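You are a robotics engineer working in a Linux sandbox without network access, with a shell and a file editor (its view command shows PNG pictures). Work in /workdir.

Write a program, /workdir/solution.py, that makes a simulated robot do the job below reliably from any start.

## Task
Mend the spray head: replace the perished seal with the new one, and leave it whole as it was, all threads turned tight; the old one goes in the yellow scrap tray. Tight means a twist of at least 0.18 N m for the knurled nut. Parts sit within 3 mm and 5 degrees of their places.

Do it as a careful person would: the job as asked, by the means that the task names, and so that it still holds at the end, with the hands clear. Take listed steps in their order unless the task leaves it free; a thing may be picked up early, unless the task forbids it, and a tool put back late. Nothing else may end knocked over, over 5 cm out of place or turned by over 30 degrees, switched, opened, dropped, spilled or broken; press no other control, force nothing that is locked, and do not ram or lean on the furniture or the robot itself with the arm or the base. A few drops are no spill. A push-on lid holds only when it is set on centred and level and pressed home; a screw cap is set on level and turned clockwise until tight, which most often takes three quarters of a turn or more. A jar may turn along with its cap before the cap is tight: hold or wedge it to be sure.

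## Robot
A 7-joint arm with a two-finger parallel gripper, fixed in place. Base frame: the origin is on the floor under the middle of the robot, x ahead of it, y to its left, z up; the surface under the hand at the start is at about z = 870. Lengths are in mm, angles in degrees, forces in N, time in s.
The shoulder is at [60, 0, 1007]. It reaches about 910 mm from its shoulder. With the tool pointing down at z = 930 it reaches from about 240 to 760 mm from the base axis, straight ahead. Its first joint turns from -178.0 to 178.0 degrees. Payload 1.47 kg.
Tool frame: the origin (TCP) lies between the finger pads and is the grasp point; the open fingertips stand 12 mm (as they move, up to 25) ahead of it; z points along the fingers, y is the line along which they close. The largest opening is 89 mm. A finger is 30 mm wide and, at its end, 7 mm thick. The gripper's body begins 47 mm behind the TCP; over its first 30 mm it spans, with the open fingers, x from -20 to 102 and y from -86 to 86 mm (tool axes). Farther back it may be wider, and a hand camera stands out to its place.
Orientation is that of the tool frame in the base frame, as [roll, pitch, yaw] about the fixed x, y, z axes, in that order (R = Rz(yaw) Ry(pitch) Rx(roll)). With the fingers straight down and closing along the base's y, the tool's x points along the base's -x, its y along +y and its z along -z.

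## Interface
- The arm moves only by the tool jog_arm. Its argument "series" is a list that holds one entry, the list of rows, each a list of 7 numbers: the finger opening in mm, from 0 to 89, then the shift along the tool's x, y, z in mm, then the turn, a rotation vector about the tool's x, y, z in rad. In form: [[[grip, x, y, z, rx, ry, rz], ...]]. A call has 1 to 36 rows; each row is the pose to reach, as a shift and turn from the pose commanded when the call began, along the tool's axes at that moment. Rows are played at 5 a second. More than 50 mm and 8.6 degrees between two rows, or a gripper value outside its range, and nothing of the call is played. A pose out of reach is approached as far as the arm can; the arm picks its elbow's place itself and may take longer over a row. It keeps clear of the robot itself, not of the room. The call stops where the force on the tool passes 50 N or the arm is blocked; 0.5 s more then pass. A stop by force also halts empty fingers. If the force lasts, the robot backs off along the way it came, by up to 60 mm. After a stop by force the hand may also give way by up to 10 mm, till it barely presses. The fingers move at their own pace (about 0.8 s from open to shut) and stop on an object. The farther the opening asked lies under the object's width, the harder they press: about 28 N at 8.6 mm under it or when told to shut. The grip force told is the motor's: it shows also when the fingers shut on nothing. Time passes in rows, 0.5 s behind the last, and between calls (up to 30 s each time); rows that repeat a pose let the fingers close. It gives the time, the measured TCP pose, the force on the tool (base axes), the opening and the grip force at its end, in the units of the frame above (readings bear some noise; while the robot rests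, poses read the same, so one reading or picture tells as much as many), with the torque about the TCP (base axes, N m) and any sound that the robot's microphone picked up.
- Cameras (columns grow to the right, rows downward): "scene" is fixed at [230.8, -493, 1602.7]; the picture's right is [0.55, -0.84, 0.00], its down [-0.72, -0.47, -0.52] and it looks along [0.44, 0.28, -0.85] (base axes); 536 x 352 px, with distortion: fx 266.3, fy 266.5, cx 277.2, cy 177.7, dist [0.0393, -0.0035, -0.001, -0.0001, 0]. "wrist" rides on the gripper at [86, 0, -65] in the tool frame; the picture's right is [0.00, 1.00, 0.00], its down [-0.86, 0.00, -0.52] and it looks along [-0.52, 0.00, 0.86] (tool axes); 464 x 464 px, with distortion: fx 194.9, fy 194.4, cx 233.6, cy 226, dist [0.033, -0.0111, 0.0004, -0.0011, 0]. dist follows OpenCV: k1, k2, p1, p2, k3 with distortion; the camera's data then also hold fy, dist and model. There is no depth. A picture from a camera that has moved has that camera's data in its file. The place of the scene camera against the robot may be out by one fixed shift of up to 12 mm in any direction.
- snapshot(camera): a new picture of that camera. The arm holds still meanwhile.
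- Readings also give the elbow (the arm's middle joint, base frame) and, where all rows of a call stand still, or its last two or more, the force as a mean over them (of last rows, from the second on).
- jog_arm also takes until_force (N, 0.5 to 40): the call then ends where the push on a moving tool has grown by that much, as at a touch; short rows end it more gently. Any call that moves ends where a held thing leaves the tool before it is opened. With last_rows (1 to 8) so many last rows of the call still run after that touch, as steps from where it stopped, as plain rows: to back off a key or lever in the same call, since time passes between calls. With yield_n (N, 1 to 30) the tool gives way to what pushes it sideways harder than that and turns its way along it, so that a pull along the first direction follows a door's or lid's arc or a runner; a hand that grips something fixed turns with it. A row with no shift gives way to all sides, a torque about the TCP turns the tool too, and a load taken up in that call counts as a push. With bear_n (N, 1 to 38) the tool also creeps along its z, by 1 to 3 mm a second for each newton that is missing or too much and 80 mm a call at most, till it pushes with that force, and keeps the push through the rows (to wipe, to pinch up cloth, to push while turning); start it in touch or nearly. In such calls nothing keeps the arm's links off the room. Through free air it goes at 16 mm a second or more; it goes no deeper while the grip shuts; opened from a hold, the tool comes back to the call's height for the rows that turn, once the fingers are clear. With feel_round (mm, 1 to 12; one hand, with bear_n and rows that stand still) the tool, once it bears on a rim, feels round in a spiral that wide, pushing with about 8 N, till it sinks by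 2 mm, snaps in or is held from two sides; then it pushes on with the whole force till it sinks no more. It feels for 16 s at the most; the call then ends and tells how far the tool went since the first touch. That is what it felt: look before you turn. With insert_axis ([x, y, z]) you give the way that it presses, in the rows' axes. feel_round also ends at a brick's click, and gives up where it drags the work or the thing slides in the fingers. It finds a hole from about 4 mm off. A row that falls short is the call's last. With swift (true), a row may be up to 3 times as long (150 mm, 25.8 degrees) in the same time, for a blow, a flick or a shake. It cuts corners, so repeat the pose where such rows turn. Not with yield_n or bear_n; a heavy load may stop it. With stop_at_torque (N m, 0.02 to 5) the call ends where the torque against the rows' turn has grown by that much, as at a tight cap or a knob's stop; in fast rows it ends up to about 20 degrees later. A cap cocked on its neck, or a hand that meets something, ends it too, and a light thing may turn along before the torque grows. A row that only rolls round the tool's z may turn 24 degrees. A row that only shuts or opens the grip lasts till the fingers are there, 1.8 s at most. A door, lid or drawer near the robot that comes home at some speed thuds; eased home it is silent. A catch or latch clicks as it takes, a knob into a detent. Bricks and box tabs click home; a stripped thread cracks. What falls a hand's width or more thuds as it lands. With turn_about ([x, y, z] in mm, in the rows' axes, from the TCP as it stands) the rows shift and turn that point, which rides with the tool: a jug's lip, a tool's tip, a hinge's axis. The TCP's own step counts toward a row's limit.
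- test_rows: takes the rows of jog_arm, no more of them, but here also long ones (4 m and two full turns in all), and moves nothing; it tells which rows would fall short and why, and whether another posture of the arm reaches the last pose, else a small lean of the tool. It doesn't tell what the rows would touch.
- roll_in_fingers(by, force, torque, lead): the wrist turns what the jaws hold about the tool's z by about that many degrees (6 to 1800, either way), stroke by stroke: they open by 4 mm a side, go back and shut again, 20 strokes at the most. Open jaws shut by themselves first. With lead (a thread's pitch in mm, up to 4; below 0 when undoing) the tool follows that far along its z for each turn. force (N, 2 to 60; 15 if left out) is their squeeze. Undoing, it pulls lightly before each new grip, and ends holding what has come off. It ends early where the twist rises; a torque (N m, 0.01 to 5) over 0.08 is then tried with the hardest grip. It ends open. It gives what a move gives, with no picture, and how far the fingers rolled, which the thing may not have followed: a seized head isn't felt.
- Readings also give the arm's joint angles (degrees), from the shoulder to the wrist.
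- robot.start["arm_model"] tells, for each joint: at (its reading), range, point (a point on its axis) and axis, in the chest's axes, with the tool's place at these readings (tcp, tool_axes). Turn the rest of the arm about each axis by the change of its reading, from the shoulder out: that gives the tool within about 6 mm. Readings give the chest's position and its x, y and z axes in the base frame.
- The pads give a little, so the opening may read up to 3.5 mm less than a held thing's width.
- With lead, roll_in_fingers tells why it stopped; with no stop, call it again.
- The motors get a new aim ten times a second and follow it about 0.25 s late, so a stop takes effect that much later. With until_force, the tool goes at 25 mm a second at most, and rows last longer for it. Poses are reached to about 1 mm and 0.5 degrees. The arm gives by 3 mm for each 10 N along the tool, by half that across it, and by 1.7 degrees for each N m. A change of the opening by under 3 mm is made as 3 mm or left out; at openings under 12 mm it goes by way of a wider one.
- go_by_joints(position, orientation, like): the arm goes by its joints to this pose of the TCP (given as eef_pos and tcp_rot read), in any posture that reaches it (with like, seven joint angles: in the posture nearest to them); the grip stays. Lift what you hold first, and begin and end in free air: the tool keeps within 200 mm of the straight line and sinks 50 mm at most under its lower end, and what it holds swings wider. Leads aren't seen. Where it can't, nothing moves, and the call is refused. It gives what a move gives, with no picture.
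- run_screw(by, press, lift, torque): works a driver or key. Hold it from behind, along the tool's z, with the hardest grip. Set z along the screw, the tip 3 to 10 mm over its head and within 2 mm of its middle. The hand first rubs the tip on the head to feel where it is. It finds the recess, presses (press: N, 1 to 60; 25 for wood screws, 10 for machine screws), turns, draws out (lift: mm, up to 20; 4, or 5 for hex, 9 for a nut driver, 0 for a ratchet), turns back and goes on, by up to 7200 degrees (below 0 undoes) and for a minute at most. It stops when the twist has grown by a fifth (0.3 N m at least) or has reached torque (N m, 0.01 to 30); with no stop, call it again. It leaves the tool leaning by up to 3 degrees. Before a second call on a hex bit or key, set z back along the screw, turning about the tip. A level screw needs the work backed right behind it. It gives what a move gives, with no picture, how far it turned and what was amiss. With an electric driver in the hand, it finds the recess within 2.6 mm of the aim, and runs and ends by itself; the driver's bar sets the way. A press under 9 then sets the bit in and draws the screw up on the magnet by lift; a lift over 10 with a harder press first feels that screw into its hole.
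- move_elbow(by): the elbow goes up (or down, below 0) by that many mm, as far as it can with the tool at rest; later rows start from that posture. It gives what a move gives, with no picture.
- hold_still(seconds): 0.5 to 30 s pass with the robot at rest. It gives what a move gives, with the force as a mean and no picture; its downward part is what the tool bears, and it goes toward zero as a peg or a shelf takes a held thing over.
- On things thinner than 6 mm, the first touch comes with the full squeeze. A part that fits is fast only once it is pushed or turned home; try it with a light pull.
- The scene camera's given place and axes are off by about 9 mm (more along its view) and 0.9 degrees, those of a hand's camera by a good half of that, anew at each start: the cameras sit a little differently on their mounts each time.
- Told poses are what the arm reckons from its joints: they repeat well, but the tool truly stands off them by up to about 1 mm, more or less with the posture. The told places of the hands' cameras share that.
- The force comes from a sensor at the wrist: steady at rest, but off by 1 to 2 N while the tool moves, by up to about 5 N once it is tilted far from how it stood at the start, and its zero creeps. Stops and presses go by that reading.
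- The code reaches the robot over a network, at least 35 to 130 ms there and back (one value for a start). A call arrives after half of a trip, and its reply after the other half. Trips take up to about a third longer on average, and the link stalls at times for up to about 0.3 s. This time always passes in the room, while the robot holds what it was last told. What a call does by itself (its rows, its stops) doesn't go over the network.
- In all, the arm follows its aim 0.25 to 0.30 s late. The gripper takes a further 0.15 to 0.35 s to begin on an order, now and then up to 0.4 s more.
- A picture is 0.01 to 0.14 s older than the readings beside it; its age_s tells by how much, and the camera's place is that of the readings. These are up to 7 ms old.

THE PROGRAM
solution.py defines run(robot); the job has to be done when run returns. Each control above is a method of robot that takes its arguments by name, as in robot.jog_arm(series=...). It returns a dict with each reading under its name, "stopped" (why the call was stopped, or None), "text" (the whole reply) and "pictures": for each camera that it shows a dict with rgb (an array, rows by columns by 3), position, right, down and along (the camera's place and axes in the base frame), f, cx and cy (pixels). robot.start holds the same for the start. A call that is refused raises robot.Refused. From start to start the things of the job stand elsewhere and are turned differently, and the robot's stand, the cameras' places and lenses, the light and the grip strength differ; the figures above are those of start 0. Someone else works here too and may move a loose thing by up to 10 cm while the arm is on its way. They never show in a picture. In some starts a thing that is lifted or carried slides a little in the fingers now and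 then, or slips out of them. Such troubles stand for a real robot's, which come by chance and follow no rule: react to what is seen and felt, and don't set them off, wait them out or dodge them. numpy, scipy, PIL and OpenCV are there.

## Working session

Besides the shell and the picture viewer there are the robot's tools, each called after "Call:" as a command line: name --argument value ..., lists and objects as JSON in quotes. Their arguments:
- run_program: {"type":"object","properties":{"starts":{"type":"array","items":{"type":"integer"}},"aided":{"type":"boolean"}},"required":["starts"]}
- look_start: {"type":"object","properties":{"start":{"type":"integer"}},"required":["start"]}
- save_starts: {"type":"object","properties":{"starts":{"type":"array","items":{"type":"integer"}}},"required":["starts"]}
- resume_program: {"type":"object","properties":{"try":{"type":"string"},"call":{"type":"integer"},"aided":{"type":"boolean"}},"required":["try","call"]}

Start 0 reads:
t: 0.0
eef_pos: [358.8, -104.1, 1203.7]
tcp_rot: [179.9, 0.0, -179.9]
ft_force: [0.0, 0.0, 0.0]
wrist_torque: [0.0, 0.0, 0.0]
finger_gap: 88.8
grip_force: 0.1
joint angles: [-111.7, -51.5, 40.2, 97.3, 36.1, 121.0, 116.5]
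elbow: [166.9, 176.9, 1220.9]
chest position: [-0.1, -0.0, 1007.1]
chest axes: [[1.0, 0.0, 0.0], [0.0, 1.0, 0.0], [0.0, 0.0, 1.0]]
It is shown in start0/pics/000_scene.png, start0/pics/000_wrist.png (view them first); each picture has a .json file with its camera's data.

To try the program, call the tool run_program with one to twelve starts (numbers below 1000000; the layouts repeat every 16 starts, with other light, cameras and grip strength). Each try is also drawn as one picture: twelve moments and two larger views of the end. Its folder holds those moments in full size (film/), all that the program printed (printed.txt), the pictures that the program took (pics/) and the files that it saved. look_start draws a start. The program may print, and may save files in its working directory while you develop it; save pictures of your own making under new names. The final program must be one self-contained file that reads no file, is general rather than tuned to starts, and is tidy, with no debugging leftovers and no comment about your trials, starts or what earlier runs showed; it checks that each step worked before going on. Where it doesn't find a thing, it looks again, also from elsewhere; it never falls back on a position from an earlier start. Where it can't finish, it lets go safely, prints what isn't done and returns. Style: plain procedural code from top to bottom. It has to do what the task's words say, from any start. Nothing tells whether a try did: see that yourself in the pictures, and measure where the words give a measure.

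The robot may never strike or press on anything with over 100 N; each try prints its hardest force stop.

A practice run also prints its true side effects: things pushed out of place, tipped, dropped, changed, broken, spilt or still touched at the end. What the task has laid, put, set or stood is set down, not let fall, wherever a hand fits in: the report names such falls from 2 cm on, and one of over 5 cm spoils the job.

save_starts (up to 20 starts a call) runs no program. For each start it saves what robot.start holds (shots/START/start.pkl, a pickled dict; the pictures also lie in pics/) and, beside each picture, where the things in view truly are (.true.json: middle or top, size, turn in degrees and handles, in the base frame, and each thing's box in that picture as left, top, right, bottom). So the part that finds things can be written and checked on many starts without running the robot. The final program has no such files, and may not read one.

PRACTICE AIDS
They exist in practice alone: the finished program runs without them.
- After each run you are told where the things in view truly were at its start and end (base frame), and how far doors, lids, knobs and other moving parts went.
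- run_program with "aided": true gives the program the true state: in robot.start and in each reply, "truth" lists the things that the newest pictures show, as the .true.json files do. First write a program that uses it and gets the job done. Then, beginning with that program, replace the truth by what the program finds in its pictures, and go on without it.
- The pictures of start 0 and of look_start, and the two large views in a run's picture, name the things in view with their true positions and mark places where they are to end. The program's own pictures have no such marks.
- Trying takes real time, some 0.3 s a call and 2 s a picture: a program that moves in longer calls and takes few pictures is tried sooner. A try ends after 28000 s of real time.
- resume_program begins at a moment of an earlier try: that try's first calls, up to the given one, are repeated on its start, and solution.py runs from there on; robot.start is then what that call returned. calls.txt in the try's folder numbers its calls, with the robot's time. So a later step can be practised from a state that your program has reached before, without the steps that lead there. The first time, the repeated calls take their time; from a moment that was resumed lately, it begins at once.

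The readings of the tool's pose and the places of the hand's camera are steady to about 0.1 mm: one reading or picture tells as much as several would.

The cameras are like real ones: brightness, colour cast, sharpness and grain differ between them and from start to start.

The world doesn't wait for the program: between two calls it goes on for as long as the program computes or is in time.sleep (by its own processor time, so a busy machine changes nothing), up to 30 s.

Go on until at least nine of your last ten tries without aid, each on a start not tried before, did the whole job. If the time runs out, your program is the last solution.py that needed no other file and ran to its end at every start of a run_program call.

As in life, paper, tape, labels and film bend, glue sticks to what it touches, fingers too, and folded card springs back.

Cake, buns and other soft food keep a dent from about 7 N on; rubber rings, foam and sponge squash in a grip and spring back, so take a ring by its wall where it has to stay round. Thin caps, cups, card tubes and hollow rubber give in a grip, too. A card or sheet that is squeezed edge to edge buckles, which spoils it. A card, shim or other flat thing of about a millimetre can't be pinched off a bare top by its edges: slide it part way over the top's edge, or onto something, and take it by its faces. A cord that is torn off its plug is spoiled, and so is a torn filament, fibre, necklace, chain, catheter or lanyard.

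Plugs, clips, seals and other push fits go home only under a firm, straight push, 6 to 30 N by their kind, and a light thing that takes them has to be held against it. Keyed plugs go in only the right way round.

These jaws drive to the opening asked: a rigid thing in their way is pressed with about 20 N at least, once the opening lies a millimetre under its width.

```bash
cd /workdir; ls -laR . | head -50; cat start0/pics/*.json; nproc; python3 -V; pip list 2>/dev/null
```

```text
.:
total 16
drwxr-xr-x  4 agent agent 4096 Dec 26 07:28 .
drwxr-xr-x 22 root  root  4096 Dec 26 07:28 ..
drwxr-xr-x  2 agent agent 4096 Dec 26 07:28 pics
drwxr-xr-x  3 agent agent 4096 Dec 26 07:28 start0

./pics:
total 8
drwxr-xr-x 2 agent agent 4096 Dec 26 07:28 .
drwxr-xr-x 4 agent agent 4096 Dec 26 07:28 ..

./start0:
total 12
drwxr-xr-x 3 agent agent 4096 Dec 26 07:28 .
drwxr-xr-x 4 agent agent 4096 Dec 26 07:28 ..
drwxr-xr-x 2 agent agent 4096 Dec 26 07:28 pics

./start0/pics:
total 612
drwxr-xr-x 2 agent agent   4096 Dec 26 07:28 .
drwxr-xr-x 3 agent agent   4096 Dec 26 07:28 ..
-rw-r--r-- 1 agent agent    276 Jan  1  1970 000_scene.json
-rw-r--r-- 1 agent agent 301714 Jan  1  1970 000_scene.png
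-rw-r--r-- 1 agent agent    272 Jan  1  1970 000_wrist.json
-rw-r--r-- 1 agent agent 305087 Jan  1  1970 000_wrist.png
{"position": [230.8, -493.0, 1602.7], "right": [0.5458, -0.8379, 0.0], "down": [-0.7158, -0.4663, -0.5197], "along": [0.4355, 0.2837, -0.8543], "f": 266.3, "cx": 277.2, "cy": 177.7, "fy": 266.5, "dist": [0.0393, -0.0035, -0.001, -0.0001, 0], "model": "radial", "age_s": 0.104}{"position": [272.4, -103.7, 1268.3], "right": [-0.0017, 1.0, 0.0007], "down": [0.8563, 0.0012, 0.5164], "along": [0.5164, 0.0014, -0.8563], "f": 194.9, "cx": 233.6, "cy": 226.0, "fy": 194.4, "dist": [0.033, -0.0111, 0.0004, -0.0011, 0], "model": "radial", "age_s": 0.029}2
Python 3.13.15
```

View /workdir/start0/pics/000_scene.png

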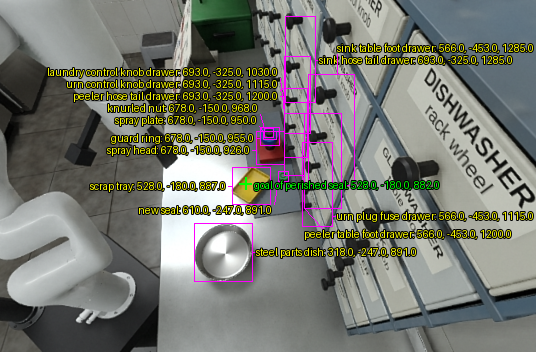

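View /workdir/start0/pics/000_wrist.png

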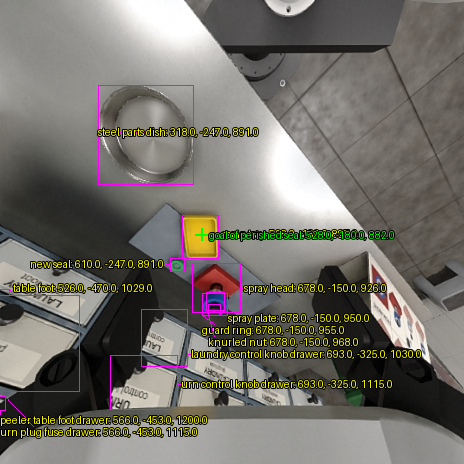

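Call:
save_starts --starts '[0,1,2,3,4,5,6,7,8,9,10,11,12,13,14,15]'

```text
shots/0: start.pkl, pics/000_scene.true.json, pics/000_wrist.true.json
shots/1: start.pkl, pics/000_scene.true.json, pics/000_wrist.true.json
shots/2: start.pkl, pics/000_scene.true.json, pics/000_wrist.true.json
shots/3: start.pkl, pics/000_scene.true.json, pics/000_wrist.true.json
shots/4: start.pkl, pics/000_scene.true.json, pics/000_wrist.true.json
shots/5: start.pkl, pics/000_scene.true.json, pics/000_wrist.true.json
shots/6: start.pkl, pics/000_scene.true.json, pics/000_wrist.true.json
shots/7: start.pkl, pics/000_scene.true.json, pics/000_wrist.true.json
shots/8: start.pkl, pics/000_scene.true.json, pics/000_wrist.true.json
shots/9: start.pkl, pics/000_scene.true.json, pics/000_wrist.true.json
shots/10: start.pkl, pics/000_scene.true.json, pics/000_wrist.true.json
shots/11: start.pkl, pics/000_scene.true.json, pics/000_wrist.true.json
shots/12: start.pkl, pics/000_scene.true.json, pics/000_wrist.true.json
shots/13: start.pkl, pics/000_scene.true.json, pics/000_wrist.true.json
shots/14: start.pkl, pics/000_scene.true.json, pics/000_wrist.true.json
shots/15: start.pkl, pics/000_scene.true.json, pics/000_wrist.true.json
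```

Call:
look_start --start 1

```text
t: 0.0
eef_pos: [388.0, -55.4, 1137.5]
tcp_rot: [-180.0, 0.0, -180.0]
ft_force: [0.0, 0.0, 0.0]
wrist_torque: [0.0, 0.0, 0.0]
finger_gap: 88.9
grip_force: 0.1
joint angles: [-81.8, -44.7, 42.2, 111.8, 29.0, 102.7, 138.0]
elbow: [69.0, 182.2, 1242.9]
chest position: [0.1, 0.0, 1007.0]
chest axes: [[1.0, 0.0, 0.0], [0.0, 1.0, 0.0], [0.0, 0.0, 1.0]]
pictures: runs/002_start1/pics/000_scene.png, runs/002_start1/pics/000_wrist.png
```

```bash
cd /workdir; cat shots/0/pics/000_wrist.true.json; echo; cat shots/0/pics/000_scene.true.json; echo; python3 -c "
import pickle
d=pickle.load(open('shots/0/start.pkl','rb'))
for k,v in d.items():
    if k=='pictures':
        for c,p in v.items(): print(c,{a:(b if a!='rgb' else b.shape) for a,b in p.items()})
    else: print(k,repr(v))
"; python3 -c "
import cv2,scipy,numpy,PIL;print(cv2.__version__,scipy.__version__,numpy.__version__,PIL.__version__)
import matplotlib"; which gcc g++ cc; free -g
```

```text
{"time_s": 0.0, "things": [{"name": "spray head", "centre": [678.0, -150.0, 926.0], "size": [100.0, 84.0, 96.0], "yaw": -137.0, "tilt": 0, "foot_top_z": [878.0, 974.0], "box": [192, 263, 240, 312]}, {"name": "new seal", "centre": [610.0, -247.0, 891.0], "size": [34.0, 34.0, 8.0], "yaw": -137.0, "tilt": 0, "foot_top_z": [887.0, 895.0], "box": [170, 258, 184, 271]}, {"name": "spray plate", "centre": [678.0, -150.0, 950.0], "size": [49.0, 49.0, 20.0], "yaw": -137.0, "tilt": 0, "foot_top_z": [940.0, 960.0], "box": [206, 292, 224, 310]}, {"name": "guard ring", "centre": [678.0, -150.0, 955.0], "size": [59.0, 59.0, 18.0], "yaw": -137.0, "tilt": 0, "foot_top_z": [946.0, 964.0], "box": [202, 293, 227, 315]}, {"name": "knurled nut", "centre": [678.0, -150.0, 968.0], "size": [27.0, 27.0, 17.0], "yaw":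 -137.0, "tilt": 0, "foot_top_z": [960.0, 977.0], "box": [208, 304, 220, 315]}, {"name": "yellow scrap tray", "top": [528.0, -180.0, 882.0], "size": [66.0, 100.0], "yaw": 89.0}, {"name": "steel parts dish", "centre": [318.0, -247.0, 891.0], "size": [150.0, 146.0, 42.0], "yaw": -135.0, "tilt": 0, "foot_top_z": [870.0, 912.0], "box": [98, 85, 193, 184]}, {"name": "scrap tray", "centre": [528.0, -180.0, 887.0], "size": [75.0, 110.0, 18.0], "yaw": 89.0, "tilt": 0, "foot_top_z": [878.0, 896.0], "box": [182, 215, 218, 258]}, {"name": "peeler hose tail drawer", "centre": [693.0, -325.0, 1200.0], "handles": [[619.0, -252.0, 1196.0]], "moves": "slides", "axis": [-0.71, 0.71, 0.0], "now": 0.0, "shut_open": [0.0, 135.0]}, {"name": "peeler table foot drawer", "centre": [566.0, -453.0, 1200.0], "handles": [[492.0, -379.0, 1196.0]], "moves": "slides", "axis": [-0.71, 0.71, 0.0], "now": 0.0, "shut_open": [0.0, 135.0], "box": [-11, 396, 5, 410]}, {"name": "sink hose tail drawer", "centre": [693.0, -325.0, 1285.0], "handles": [[619.0, -252.0, 1280.0]], "moves": "slides", "axis": [-0.71, 0.71, 0.0], "now": 0.0, "shut_open": [0.0, 135.0]}, {"name": "urn control knob drawer", "centre": [693.0, -325.0, 1115.0], "handles": [[619.0, -252.0, 1110.0]], "moves": "slides", "axis": [-0.71, 0.71, 0.0], "now": -0.0, "shut_open": [0.0, 135.0], "box": [110, 355, 177, 409]}, {"name": "sink table foot drawer", "centre": [566.0, -453.0, 1285.0], "handles": [[492.0, -379.0, 1280.0]], "moves": "slides", "axis": [-0.71, 0.71, 0.0], "now": 0.0, "shut_open": [0.0, 135.0]}, {"name": "urn plug fuse drawer", "centre": [566.0, -453.0, 1115.0], "handles": [[492.0, -379.0, 1110.0]], "moves": "slides", "axis": [-0.71, 0.71, 0.0], "now": 0.0, "shut_open": [0.0, 135.0], "box": [-13, 295, 79, 391]}, {"name": "laundry control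 knob drawer", "centre": [693.0, -325.0, 1030.0], "handles": [[619.0, -252.0, 1026.0]], "moves": "slides", "axis": [-0.71, 0.71, 0.0], "now": 0.0, "shut_open": [0.0, 135.0], "box": [141, 309, 187, 366]}, {"name": "table foot", "centre": [526.0, -470.0, 1029.0], "size": [42.0, 42.0, 40.0], "yaw": 105.0, "tilt": 0, "foot_top_z": [1009.0, 1049.0], "box": [-2, 289, 9, 295]}]}
{"time_s": 0.0, "things": [{"name": "spray head", "centre": [678.0, -150.0, 926.0], "size": [100.0, 84.0, 96.0], "yaw": -137.0, "tilt": 0, "foot_top_z": [878.0, 974.0], "box": [256, 131, 284, 164]}, {"name": "new seal", "centre": [610.0, -247.0, 891.0], "size": [34.0, 34.0, 8.0], "yaw": -137.0, "tilt": 0, "foot_top_z": [887.0, 895.0], "box": [278, 171, 288, 181]}, {"name": "spray plate", "centre": [678.0, -150.0, 950.0], "size": [49.0, 49.0, 20.0], "yaw": -137.0, "tilt": 0, "foot_top_z": [940.0, 960.0], "box": [263, 131, 276, 139]}, {"name": "guard ring", "centre": [678.0, -150.0, 955.0], "size": [59.0, 59.0, 18.0], "yaw": -137.0, "tilt": 0, "foot_top_z": [946.0, 964.0], "box": [260, 127, 279, 145]}, {"name": "knurled nut", "centre": [678.0, -150.0, 968.0], "size": [27.0, 27.0, 17.0], "yaw": -137.0, "tilt": 0, "foot_top_z": [960.0, 977.0], "box": [264, 128, 273, 137]}, {"name": "yellow scrap tray", "top": [528.0, -180.0, 882.0], "size": [66.0, 100.0], "yaw": 89.0}, {"name": "steel parts dish", "centre": [318.0, -247.0, 891.0], "size": [150.0, 146.0, 42.0], "yaw": -135.0, "tilt": 0, "foot_top_z": [870.0, 912.0], "box": [194, 223, 252, 281]}, {"name": "scrap tray", "centre": [528.0, -180.0, 887.0], "size": [75.0, 110.0, 18.0], "yaw": 89.0, "tilt": 0, "foot_top_z": [878.0, 896.0], "box": [232, 167, 270, 204]}, {"name": "peeler hose tail drawer", "centre": [693.0, -325.0, 1200.0], "handles": [[619.0, -252.0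, 1196.0]], "moves": "slides", "axis": [-0.71, 0.71, 0.0], "now": 0.0, "shut_open": [0.0, 135.0], "box": [284, 56, 310, 133]}, {"name": "peeler table foot drawer", "centre": [566.0, -453.0, 1200.0], "handles": [[492.0, -379.0, 1196.0]], "moves": "slides", "axis": [-0.71, 0.71, 0.0], "now": 0.0, "shut_open": [0.0, 135.0], "box": [304, 113, 341, 208]}, {"name": "sink hose tail drawer", "centre": [693.0, -325.0, 1285.0], "handles": [[619.0, -252.0, 1280.0]], "moves": "slides", "axis": [-0.71, 0.71, 0.0], "now": 0.0, "shut_open": [0.0, 135.0], "box": [285, 16, 315, 102]}, {"name": "urn control knob drawer", "centre": [693.0, -325.0, 1115.0], "handles": [[619.0, -252.0, 1110.0]], "moves": "slides", "axis": [-0.71, 0.71, 0.0], "now": -0.0, "shut_open": [0.0, 135.0], "box": [284, 88, 307, 157]}, {"name": "sink table foot drawer", "centre": [566.0, -453.0, 1285.0], "handles": [[492.0, -379.0, 1280.0]], "moves": "slides", "axis": [-0.71, 0.71, 0.0], "now": 0.0, "shut_open": [0.0, 135.0], "box": [308, 74, 354, 185]}, {"name": "urn plug fuse drawer", "centre": [566.0, -453.0, 1115.0], "handles": [[492.0, -379.0, 1110.0]], "moves": "slides", "axis": [-0.71, 0.71, 0.0], "now": 0.0, "shut_open": [0.0, 135.0], "box": [302, 142, 332, 226]}, {"name": "laundry control knob drawer", "centre": [693.0, -325.0, 1030.0], "handles": [[619.0, -252.0, 1026.0]], "moves": "slides", "axis": [-0.71, 0.71, 0.0], "now": 0.0, "shut_open": [0.0, 135.0], "box": [284, 113, 304, 175]}, {"name": "table foot", "centre": [526.0, -470.0, 1029.0], "size": [42.0, 42.0, 40.0], "yaw": 105.0, "tilt": 0, "foot_top_z": [1009.0, 1049.0]}]}
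stopped None
text 't: 0.0\neef_pos: [358.8, -104.1, 1203.7]\ntcp_rot: [179.9, 0.0, -179.9]\nft_force: [0.0, 0.0, 0.0]\nwrist_torque: [0.0, 0.0, 0.0]\nfinger_gap: 88.8\ngrip_force: 0.1\njoint angles: [-111.7, -51.5, 40.2, 97.3, 36.1, 121.0, 116.5]\nelbow: [166.9, 176.9, 1220.9]\nchest position: [-0.1, -0.0, 1007.1]\nchest axes: [[1.0, 0.0, 0.0], [0.0, 1.0, 0.0], [0.0, 0.0, 1.0]]'
t 0.0
eef_pos [358.8, -104.1, 1203.7]
tcp_rot [179.9, 0.0, -179.9]
ft_force [0.0, 0.0, 0.0]
wrist_torque [0.0, 0.0, 0.0]
finger_gap 88.8
grip_force 0.1
joint angles [-111.7, -51.5, 40.2, 97.3, 36.1, 121.0, 116.5]
elbow [166.9, 176.9, 1220.9]
chest position [-0.1, -0.0, 1007.1]
chest axes [[1.0, 0.0, 0.0], [0.0, 1.0, 0.0], [0.0, 0.0, 1.0]]
scene {'position': array([ 230.8, -493. , 1602.7]), 'right': array([ 0.5458, -0.8379,  0.    ]), 'down': array([-0.7158, -0.4663, -0.5197]), 'along': array([ 0.4355,  0.2837, -0.8543]), 'f': 266.3, 'cx': 277.2, 'cy': 177.7, 'fy': 266.5, 'dist': array([ 0.0393, -0.0035, -0.001 , -0.0001,  0.    ]), 'model': 'radial', 'age_s': 0.104, 'rgb': (352, 536, 3)}
wrist {'position': array([ 272.4, -103.7, 1268.3]), 'right': array([-1.7e-03,  1.0e+00,  7.0e-04]), 'down': array([0.8563, 0.0012, 0.5164]), 'along': array([ 0.5164,  0.0014, -0.8563]), 'f': 194.9, 'cx': 233.6, 'cy': 226.0, 'fy': 194.4, 'dist': array([ 0.033 , -0.0111,  0.0004, -0.0011,  0.    ]), 'model': 'radial', 'age_s': 0.029, 'rgb': (464, 464, 3)}
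arm_model {'at': [-111.68, -51.46, 40.23, 97.27, 36.06, 120.96, 116.54], 'range': [[-175.0, 175.0], [-116.0, 118.0], [-175.0, 175.0], [-3.0, 181.0], [-175.0, 175.0], [-95.0, 178.0], [-175.0, 175.0]], 'point': [[60.0, 0.0, 0.0], [60.0, 0.0, 0.0], [144.7, 213.0, 182.6], [167.0, 177.2, 213.9], [325.0, -36.3, 443.5], [325.0, -36.3, 443.5], [359.0, -104.2, 346.5]], 'axis': [[0.0, 0.0, 1.0], [0.9293, -0.3694, 0.0], [0.289, 0.7269, 0.623], [0.8581, 0.0918, -0.5052], [0.3844, -0.7672, 0.5135], [0.8941, 0.4479, -0.0001], [-0.0006, 0.0009, -1.0]], 'slides': [False, False, False, False, False, False, False], 'tcp': [358.9, -104.1, 196.7], 'tool_axes': [[-1.0, -0.0011, 0.0006], [-0.0011, 1.0, 0.0009], [-0.0006, 0.0009, -1.0]]}
4.12.0 1.16.1 2.3.5 12.3.0
               total        used        free      shared  buff/cache   available
Mem:               3           0           3           0           0           3
Swap:              0           0           0Traceback (most recent call last):
  File "<string>", line 3, in <module>
    import matplotlib
ModuleNotFoundError: No module named 'matplotlib'
which: no gcc in (/usr/local/sbin:/usr/local/bin:/usr/sbin:/usr/bin:/sbin:/bin)
which: no g++ in (/usr/local/sbin:/usr/local/bin:/usr/sbin:/usr/bin:/sbin:/bin)
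which: no cc in (/usr/local/sbin:/usr/local/bin:/usr/sbin:/usr/bin:/sbin:/bin)
```

View /workdir/runs/002_start1/pics/000_scene.png

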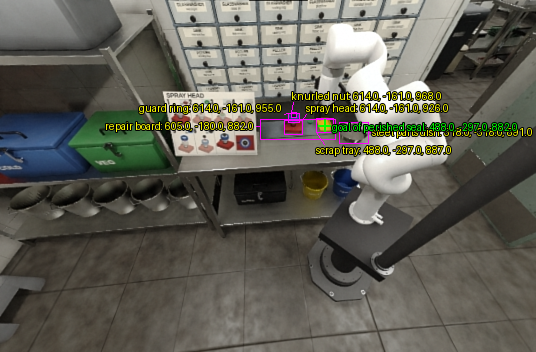

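View /workdir/runs/002_start1/pics/000_wrist.png

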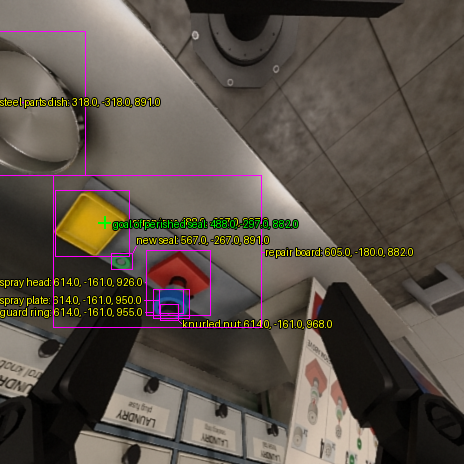

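```bash
cd /workdir; mkdir -p dev view; cat > dev/mont.py <<'E'
import pickle,json,numpy as np,cv2
W=[];S=[]
for s in range(16):
    d=pickle.load(open(f'shots/{s}/start.pkl','rb'))
    w=d['pictures']['wrist']['rgb'].copy();cv2.putText(w,str(s),(5,25),0,0.9,(255,0,255),2);W.append(w)
    w=d['pictures']['scene']['rgb'].copy();cv2.putText(w,str(s),(5,25),0,0.9,(255,0,255),2);S.append(w)
    th={}
    for c in('wrist','scene'):
        for t in json.load(open(f'shots/{s}/pics/000_{c}.true.json'))['things']: th[t['name']]=t
    print(s,d['eef_pos'],d['tcp_rot'],d['joint angles'],d['pictures']['wrist']['f'],d['pictures']['scene']['position'])
    for n,t in th.items():
        if 'drawer' not in n: print('   ',n,t.get('centre',t.get('top')),t.get('size'),t.get('yaw'),t.get('foot_top_z'))
for k in range(2):
    cv2.imwrite(f'view/w{k}.png',np.vstack([np.hstack(W[8*k+i*4:8*k+i*4+4]) for i in range(2)])[...,::-1])
cv2.imwrite('view/s.png',np.vstack([np.hstack(S[i*4:i*4+4]) for i in range(4)])[...,::-1])
E
python3 dev/mont.py
```

```text
0 [358.8, -104.1, 1203.7] [179.9, 0.0, -179.9] [-111.7, -51.5, 40.2, 97.3, 36.1, 121.0, 116.5] 194.9 [ 230.8 -493.  1602.7]
    spray head [678.0, -150.0, 926.0] [100.0, 84.0, 96.0] -137.0 [878.0, 974.0]
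    new seal [610.0, -247.0, 891.0] [34.0, 34.0, 8.0] -137.0 [887.0, 895.0]
    spray plate [678.0, -150.0, 950.0] [49.0, 49.0, 20.0] -137.0 [940.0, 960.0]
    guard ring [678.0, -150.0, 955.0] [59.0, 59.0, 18.0] -137.0 [946.0, 964.0]
    knurled nut [678.0, -150.0, 968.0] [27.0, 27.0, 17.0] -137.0 [960.0, 977.0]
    yellow scrap tray [528.0, -180.0, 882.0] [66.0, 100.0] 89.0 None
    steel parts dish [318.0, -247.0, 891.0] [150.0, 146.0, 42.0] -135.0 [870.0, 912.0]
    scrap tray [528.0, -180.0, 887.0] [75.0, 110.0, 18.0] 89.0 [878.0, 896.0]
    table foot [526.0, -470.0, 1029.0] [42.0, 42.0, 40.0] 105.0 [1009.0, 1049.0]
1 [388.0, -55.4, 1137.5] [-180.0, 0.0, -180.0] [-81.8, -44.7, 42.2, 111.8, 29.0, 102.7, 138.0] 194.9 [  60.2  638.1 1604.7]
    spray head [614.0, -161.0, 926.0] [100.0, 84.0, 96.0] -145.0 [878.0, 974.0]
    new seal [567.0, -267.0, 891.0] [34.0, 34.0, 8.0] -135.0 [887.0, 895.0]
    spray plate [614.0, -161.0, 950.0] [49.0, 49.0, 20.0] -145.0 [940.0, 960.0]
    guard ring [614.0, -161.0, 955.0] [59.0, 59.0, 18.0] -145.0 [946.0, 964.0]
    knurled nut [614.0, -161.0, 968.0] [27.0, 27.0, 17.0] -145.0 [960.0, 977.0]
    yellow scrap tray [488.0, -297.0, 882.0] [66.0, 100.0] -135.0 None
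    repair board [605.0, -180.0, 882.0] [420.0, 150.0, 24.0] -135.0 [870.0, 894.0]
    scrap tray [488.0, -297.0, 887.0] [75.0, 110.0, 18.0] -135.0 [878.0, 896.0]
    steel parts dish [318.0, -318.0, 891.0] [150.0, 146.0, 42.0] -135.0 [870.0, 912.0]
2 [396.2, -240.4, 1206.9] [-180.0, -0.1, 179.9] [-36.5, -6.3, 0.9, 83.8, 0.1, 102.5, 144.4] 194.9 [  54.  -482.9 1446.3]
    spray head [563.0, 16.0, 926.0] [100.0, 84.0, 96.0] -91.0 [878.0, 974.0]
    new seal [590.0, -88.0, 891.0] [34.0, 34.0, 8.0] -90.0 [887.0, 895.0]
    spray plate [563.0, 16.0, 950.0] [49.0, 49.0, 20.0] -91.0 [940.0, 960.0]
    guard ring [563.0, 16.0, 955.0] [59.0, 59.0, 18.0] -91.0 [946.0, 964.0]
    knurled nut [563.0, 16.0, 968.0] [27.0, 27.0, 17.0] -91.0 [960.0, 977.0]
    yellow scrap tray [555.0, -165.0, 882.0] [66.0, 100.0] -90.0 None
    steel parts dish [450.0, -300.0, 891.0] [150.0, 146.0, 42.0] -90.0 [870.0, 912.0]
    scrap tray [555.0, -165.0, 887.0] [75.0, 110.0, 18.0] -90.0 [878.0, 896.0]
    repair board [555.0, 0.0, 882.0] [420.0, 150.0, 24.0] -90.0 [870.0, 894.0]
3 [318.3, 35.7, 1208.2] [-180.0, 0.0, 180.0] [71.6, -45.2, -28.9, 104.9, -22.2, 114.8, -139.3] 194.9 [ 439.7  479.9 1665.6]
    spray head [510.0, -359.0, 926.0] [100.0, 84.0, 96.0] -141.0 [878.0, 974.0]
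    new seal [426.0, -479.0, 891.0] [34.0, 34.0, 8.0] -135.0 [887.0, 895.0]
    spray plate [510.0, -359.0, 950.0] [49.0, 49.0, 20.0] -141.0 [940.0, 960.0]
    guard ring [510.0, -359.0, 955.0] [59.0, 59.0, 18.0] -141.0 [946.0, 964.0]
    knurled nut [510.0, -359.0, 968.0] [27.0, 27.0, 17.0] -141.0 [960.0, 977.0]
    yellow scrap tray [346.0, -509.0, 882.0] [66.0, 100.0] -135.0 None
4 [391.4, 9.9, 1215.2] [180.0, 0.0, -180.0] [-94.6, -49.6, 42.5, 92.1, 37.5, 122.4, 138.5] 194.9 [ 230.  -484.  1607.9]
    spray head [644.0, -148.0, 926.0] [100.0, 84.0, 96.0] -121.0 [878.0, 974.0]
    new seal [567.0, -267.0, 891.0] [34.0, 34.0, 8.0] -135.0 [887.0, 895.0]
    spray plate [644.0, -148.0, 950.0] [49.0, 49.0, 20.0] -121.0 [940.0, 960.0]
    guard ring [644.0, -148.0, 955.0] [59.0, 59.0, 18.0] -121.0 [946.0, 964.0]
    knurled nut [644.0, -148.0, 968.0] [27.0, 27.0, 17.0] -121.0 [960.0, 977.0]
    yellow scrap tray [488.0, -297.0, 882.0] [66.0, 100.0] -135.0 None
    repair board [605.0, -180.0, 882.0] [420.0, 150.0, 24.0] -135.0 [870.0, 894.0]
5 [386.9, -63.6, 1211.8] [-180.0, 0.0, -180.0] [-101.4, -46.0, 43.3, 93.5, 34.3, 118.8, 129.9] 194.9 [ 224.  -493.1 1600.4]
    spray head [432.0, -441.0, 926.0] [100.0, 84.0, 96.0] -133.0 [878.0, 974.0]
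    new seal [355.0, -550.0, 891.0] [34.0, 34.0, 8.0] -135.0 [887.0, 895.0]
    spray plate [432.0, -441.0, 950.0] [49.0, 49.0, 20.0] -133.0 [940.0, 960.0]
    guard ring [432.0, -441.0, 955.0] [59.0, 59.0, 18.0] -133.0 [946.0, 964.0]
    knurled nut [433.0, -441.0, 968.0] [27.0, 27.0, 17.0] -133.0 [960.0, 977.0]
    yellow scrap tray [276.0, -580.0, 882.0] [66.0, 100.0] -135.0 None
    spray head leaflet [659.0, -119.0, 1003.0] [420.0, 193.0, 265.0] -138.0 [870.0, 1135.0]
6 [337.8, -297.8, 1215.2] [180.0, 0.0, -180.0] [-1.1, -9.2, -39.4, 82.8, -6.0, 104.3, 138.4] 194.9 [-308.8 -180.8 1812.2]
    spray head [555.0, -202.0, 926.0] [100.0, 84.0, 96.0] -135.0 [878.0, 974.0]
    new seal [532.0, -303.0, 891.0] [34.0, 34.0, 8.0] -135.0 [887.0, 895.0]
    spray plate [555.0, -202.0, 950.0] [49.0, 49.0, 20.0] -135.0 [940.0, 960.0]
    guard ring [555.0, -202.0, 955.0] [59.0, 59.0, 18.0] -135.0 [946.0, 964.0]
    knurled nut [555.0, -202.0, 968.0] [27.0, 27.0, 17.0] -135.0 [960.0, 977.0]
    yellow scrap tray [453.0, -332.0, 882.0] [66.0, 100.0] -135.0 None
    plug fuse [506.0, -535.0, 1120.0] [21.0, 21.0, 52.0] 97.0 [1094.0, 1146.0]
    steel parts dish [283.0, -354.0, 891.0] [150.0, 146.0, 42.0] -135.0 [870.0, 912.0]
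    scrap tray [453.0, -332.0, 887.0] [75.0, 110.0, 18.0] -135.0 [878.0, 896.0]
7 [270.0, -301.1, 1140.6] [180.0, 0.0, -180.0] [-53.4, -19.7, -1.3, 108.1, -0.4, 91.6, 125.3] 194.9 [  60.3  630.8 1452.1]
    spray head [675.0, -250.0, 926.0] [100.0, 84.0, 96.0] -125.0 [878.0, 974.0]
    new seal [602.0, -373.0, 891.0] [34.0, 34.0, 8.0] -135.0 [887.0, 895.0]
    spray plate [675.0, -250.0, 950.0] [49.0, 49.0, 20.0] -125.0 [940.0, 960.0]
    guard ring [675.0, -250.0, 955.0] [59.0, 59.0, 18.0] -125.0 [946.0, 964.0]
    knurled nut [675.0, -250.0, 968.0] [27.0, 27.0, 17.0] -125.0 [960.0, 977.0]
    yellow scrap tray [521.0, -305.0, 882.0] [66.0, 100.0] -112.0 None
    steel parts dish [354.0, -424.0, 891.0] [150.0, 146.0, 42.0] -135.0 [870.0, 912.0]
    scrap tray [521.0, -305.0, 887.0] [75.0, 110.0, 18.0] -112.0 [878.0, 896.0]
8 [366.7, -282.0, 1139.3] [-180.0, 0.0, 180.0] [-31.8, -10.5, -9.4, 99.7, -1.7, 90.7, 138.9] 194.9 [  64.   491.6 1605.3]
    spray head [591.0, -125.0, 926.0] [100.0, 84.0, 96.0] -150.0 [878.0, 974.0]
    new seal [496.0, -267.0, 891.0] [34.0, 34.0, 8.0] -135.0 [887.0, 895.0]
    guard ring [591.0, -125.0, 955.0] [59.0, 59.0, 18.0] -150.0 [946.0, 964.0]
    knurled nut [591.0, -125.0, 968.0] [27.0, 27.0, 17.0] -150.0 [960.0, 977.0]
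    yellow scrap tray [415.0, -203.0, 882.0] [66.0, 100.0] 89.0 None
    scrap tray [415.0, -203.0, 887.0] [75.0, 110.0, 18.0] 89.0 [878.0, 896.0]
    table foot [455.0, -540.0, 1029.0] [42.0, 42.0, 40.0] 105.0 [1009.0, 1049.0]
    steel parts dish [247.0, -318.0, 891.0] [150.0, 146.0, 42.0] -135.0 [870.0, 912.0]
9 [388.2, -46.3, 1171.4] [179.9, -0.1, 179.9] [-87.2, -45.1, 42.6, 104.1, 30.5, 109.6, 137.0] 194.9 [  70.1 -501.9 1449.5]
    spray head [617.0, -90.0, 926.0] [100.0, 84.0, 96.0] -131.0 [878.0, 974.0]
    new seal [567.0, -197.0, 891.0] [34.0, 34.0, 8.0] -135.0 [887.0, 895.0]
    spray plate [617.0, -90.0, 950.0] [49.0, 49.0, 20.0] -131.0 [940.0, 960.0]
    guard ring [617.0, -90.0, 955.0] [59.0, 59.0, 18.0] -131.0 [946.0, 964.0]
    knurled nut [617.0, -90.0, 968.0] [27.0, 27.0, 17.0] -131.0 [960.0, 977.0]
    yellow scrap tray [496.0, -154.0, 882.0] [66.0, 100.0] 148.0 None
    scrap tray [496.0, -154.0, 887.0] [75.0, 110.0, 18.0] 148.0 [878.0, 896.0]
    steel parts dish [318.0, -247.0, 891.0] [150.0, 146.0, 42.0] -135.0 [870.0, 912.0]
    repair board [605.0, -110.0, 882.0] [420.0, 150.0, 24.0] -135.0 [870.0, 894.0]
10 [452.3, -163.6, 1179.0] [180.0, 0.0, 179.9] [-42.0, -6.8, 17.4, 88.9, 2.1, 97.5, 155.6] 194.9 [ 221.8  625.6 1459.8]
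    spray head [628.0, -91.0, 926.0] [100.0, 84.0, 96.0] -121.0 [878.0, 974.0]
    new seal [567.0, -197.0, 891.0] [34.0, 34.0, 8.0] -135.0 [887.0, 895.0]
    spray plate [628.0, -91.0, 950.0] [49.0, 49.0, 20.0] -121.0 [940.0, 960.0]
    guard ring [628.0, -91.0, 955.0] [59.0, 59.0, 18.0] -121.0 [946.0, 964.0]
    knurled nut [628.0, -91.0, 968.0] [27.0, 27.0, 17.0] -121.0 [960.0, 977.0]
    yellow scrap tray [488.0, -226.0, 882.0] [66.0, 100.0] -135.0 None
    scrap tray [488.0, -226.0, 887.0] [75.0, 110.0, 18.0] -135.0 [878.0, 896.0]
    steel parts dish [318.0, -247.0, 891.0] [150.0, 146.0, 42.0] -135.0 [870.0, 912.0]
    repair board [605.0, -110.0, 882.0] [420.0, 150.0, 24.0] -135.0 [870.0, 894.0]
11 [479.5, -174.8, 1147.8] [180.0, 0.0, 179.9] [-23.6, -2.5, 1.0, 90.0, 0.1, 92.5, 157.5] 194.9 [ 223.9  480.  1609.8]
    spray head [555.0, 65.0, 926.0] [100.0, 84.0, 96.0] -107.0 [878.0, 974.0]
    new seal [590.0, -88.0, 891.0] [34.0, 34.0, 8.0] -90.0 [887.0, 895.0]
    spray plate [555.0, 65.0, 950.0] [49.0, 49.0, 20.0] -107.0 [940.0, 960.0]
    guard ring [555.0, 65.0, 955.0] [59.0, 59.0, 18.0] -107.0 [946.0, 964.0]
    knurled nut [555.0, 65.0, 968.0] [27.0, 27.0, 17.0] -107.0 [960.0, 977.0]
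    yellow scrap tray [555.0, -165.0, 882.0] [66.0, 100.0] -90.0 None
    scrap tray [555.0, -165.0, 887.0] [75.0, 110.0, 18.0] -90.0 [878.0, 896.0]
    steel parts dish [450.0, -300.0, 891.0] [150.0, 146.0, 42.0] -90.0 [870.0, 912.0]
    table foot [762.0, -230.0, 1029.0] [42.0, 42.0, 40.0] 159.0 [1009.0, 1049.0]
12 [390.3, -254.4, 1220.3] [-179.9, 0.1, 180.0] [-38.2, -4.4, 0.6, 79.4, 0.0, 104.9, 142.4] 194.9 [ 222.2  632.4 1606.6]
    spray head [657.0, -130.0, 926.0] [100.0, 84.0, 96.0] -136.0 [878.0, 974.0]
    new seal [602.0, -232.0, 891.0] [34.0, 34.0, 8.0] -135.0 [887.0, 895.0]
    spray plate [657.0, -130.0, 950.0] [49.0, 49.0, 20.0] -136.0 [940.0, 960.0]
    guard ring [657.0, -130.0, 955.0] [59.0, 59.0, 18.0] -136.0 [946.0, 964.0]
    knurled nut [657.0, -130.0, 968.0] [27.0, 27.0, 17.0] -136.0 [960.0, 977.0]
    yellow scrap tray [621.0, -307.0, 879.0] [66.0, 100.0] 136.0 None
    plug fuse [543.0, -494.0, 1120.0] [21.0, 21.0, 52.0] 110.0 [1094.0, 1146.0]
    steel parts dish [354.0, -283.0, 891.0] [150.0, 146.0, 42.0] -135.0 [870.0, 912.0]
13 [354.9, 39.8, 1216.0] [-180.0, 0.0, -179.9] [80.6, -42.0, -35.8, 98.5, -25.6, 115.3, -139.3] 194.9 [  66.8  482.  1460.9]
    spray head [638.0, -234.0, 926.0] [100.0, 84.0, 96.0] -128.0 [878.0, 974.0]
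    new seal [567.0, -338.0, 891.0] [34.0, 34.0, 8.0] -135.0 [887.0, 895.0]
    spray plate [638.0, -234.0, 950.0] [49.0, 49.0, 20.0] -128.0 [940.0, 960.0]
    guard ring [638.0, -234.0, 955.0] [59.0, 59.0, 18.0] -128.0 [946.0, 964.0]
    knurled nut [638.0, -234.0, 968.0] [27.0, 27.0, 17.0] -128.0 [960.0, 977.0]
    yellow scrap tray [488.0, -368.0, 882.0] [66.0, 100.0] -135.0 None
14 [287.9, 141.0, 1204.5] [-180.0, 0.0, 180.0] [57.8, -34.8, -14.2, 106.5, -8.4, 107.2, -136.4] 194.9 [ 408.9  488.3 1604. ]
    spray head [644.0, -16.0, 926.0] [100.0, 84.0, 96.0] -134.0 [878.0, 974.0]
    new seal [532.0, -161.0, 891.0] [34.0, 34.0, 8.0] -135.0 [887.0, 895.0]
    spray plate [644.0, -16.0, 950.0] [49.0, 49.0, 20.0] -134.0 [940.0, 960.0]
    guard ring [644.0, -16.0, 955.0] [59.0, 59.0, 18.0] -134.0 [946.0, 964.0]
    knurled nut [644.0, -16.0, 968.0] [27.0, 27.0, 17.0] -134.0 [960.0, 977.0]
    yellow scrap tray [502.0, -66.0, 882.0] [66.0, 100.0] 128.0 None
    scrap tray [502.0, -66.0, 887.0] [75.0, 110.0, 18.0] 128.0 [878.0, 896.0]
15 [438.7, -165.3, 1167.4] [180.0, 0.0, 180.0] [-44.4, -10.0, 17.9, 94.1, 3.1, 95.5, 153.6] 194.9 [  52.2  480.4 1448.8]
    spray head [517.0, -193.0, 926.0] [100.0, 84.0, 96.0] -131.0 [878.0, 974.0]
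    new seal [461.0, -303.0, 891.0] [34.0, 34.0, 8.0] -135.0 [887.0, 895.0]
    spray plate [517.0, -193.0, 950.0] [49.0, 49.0, 20.0] -131.0 [940.0, 960.0]
    guard ring [517.0, -193.0, 955.0] [59.0, 59.0, 18.0] -131.0 [946.0, 964.0]
    knurled nut [517.0, -193.0, 968.0] [27.0, 27.0, 17.0] -131.0 [960.0, 977.0]
    yellow scrap tray [382.0, -332.0, 882.0] [66.0, 100.0] -135.0 None
    repair board [499.0, -216.0, 882.0] [420.0, 150.0, 24.0] -135.0 [870.0, 894.0]
    plug fuse [689.0, -293.0, 1035.0] [21.0, 21.0, 52.0] 130.0 [1009.0, 1061.0]
    scrap tray [382.0, -332.0, 887.0] [75.0, 110.0, 18.0] -135.0 [878.0, 896.0]
```

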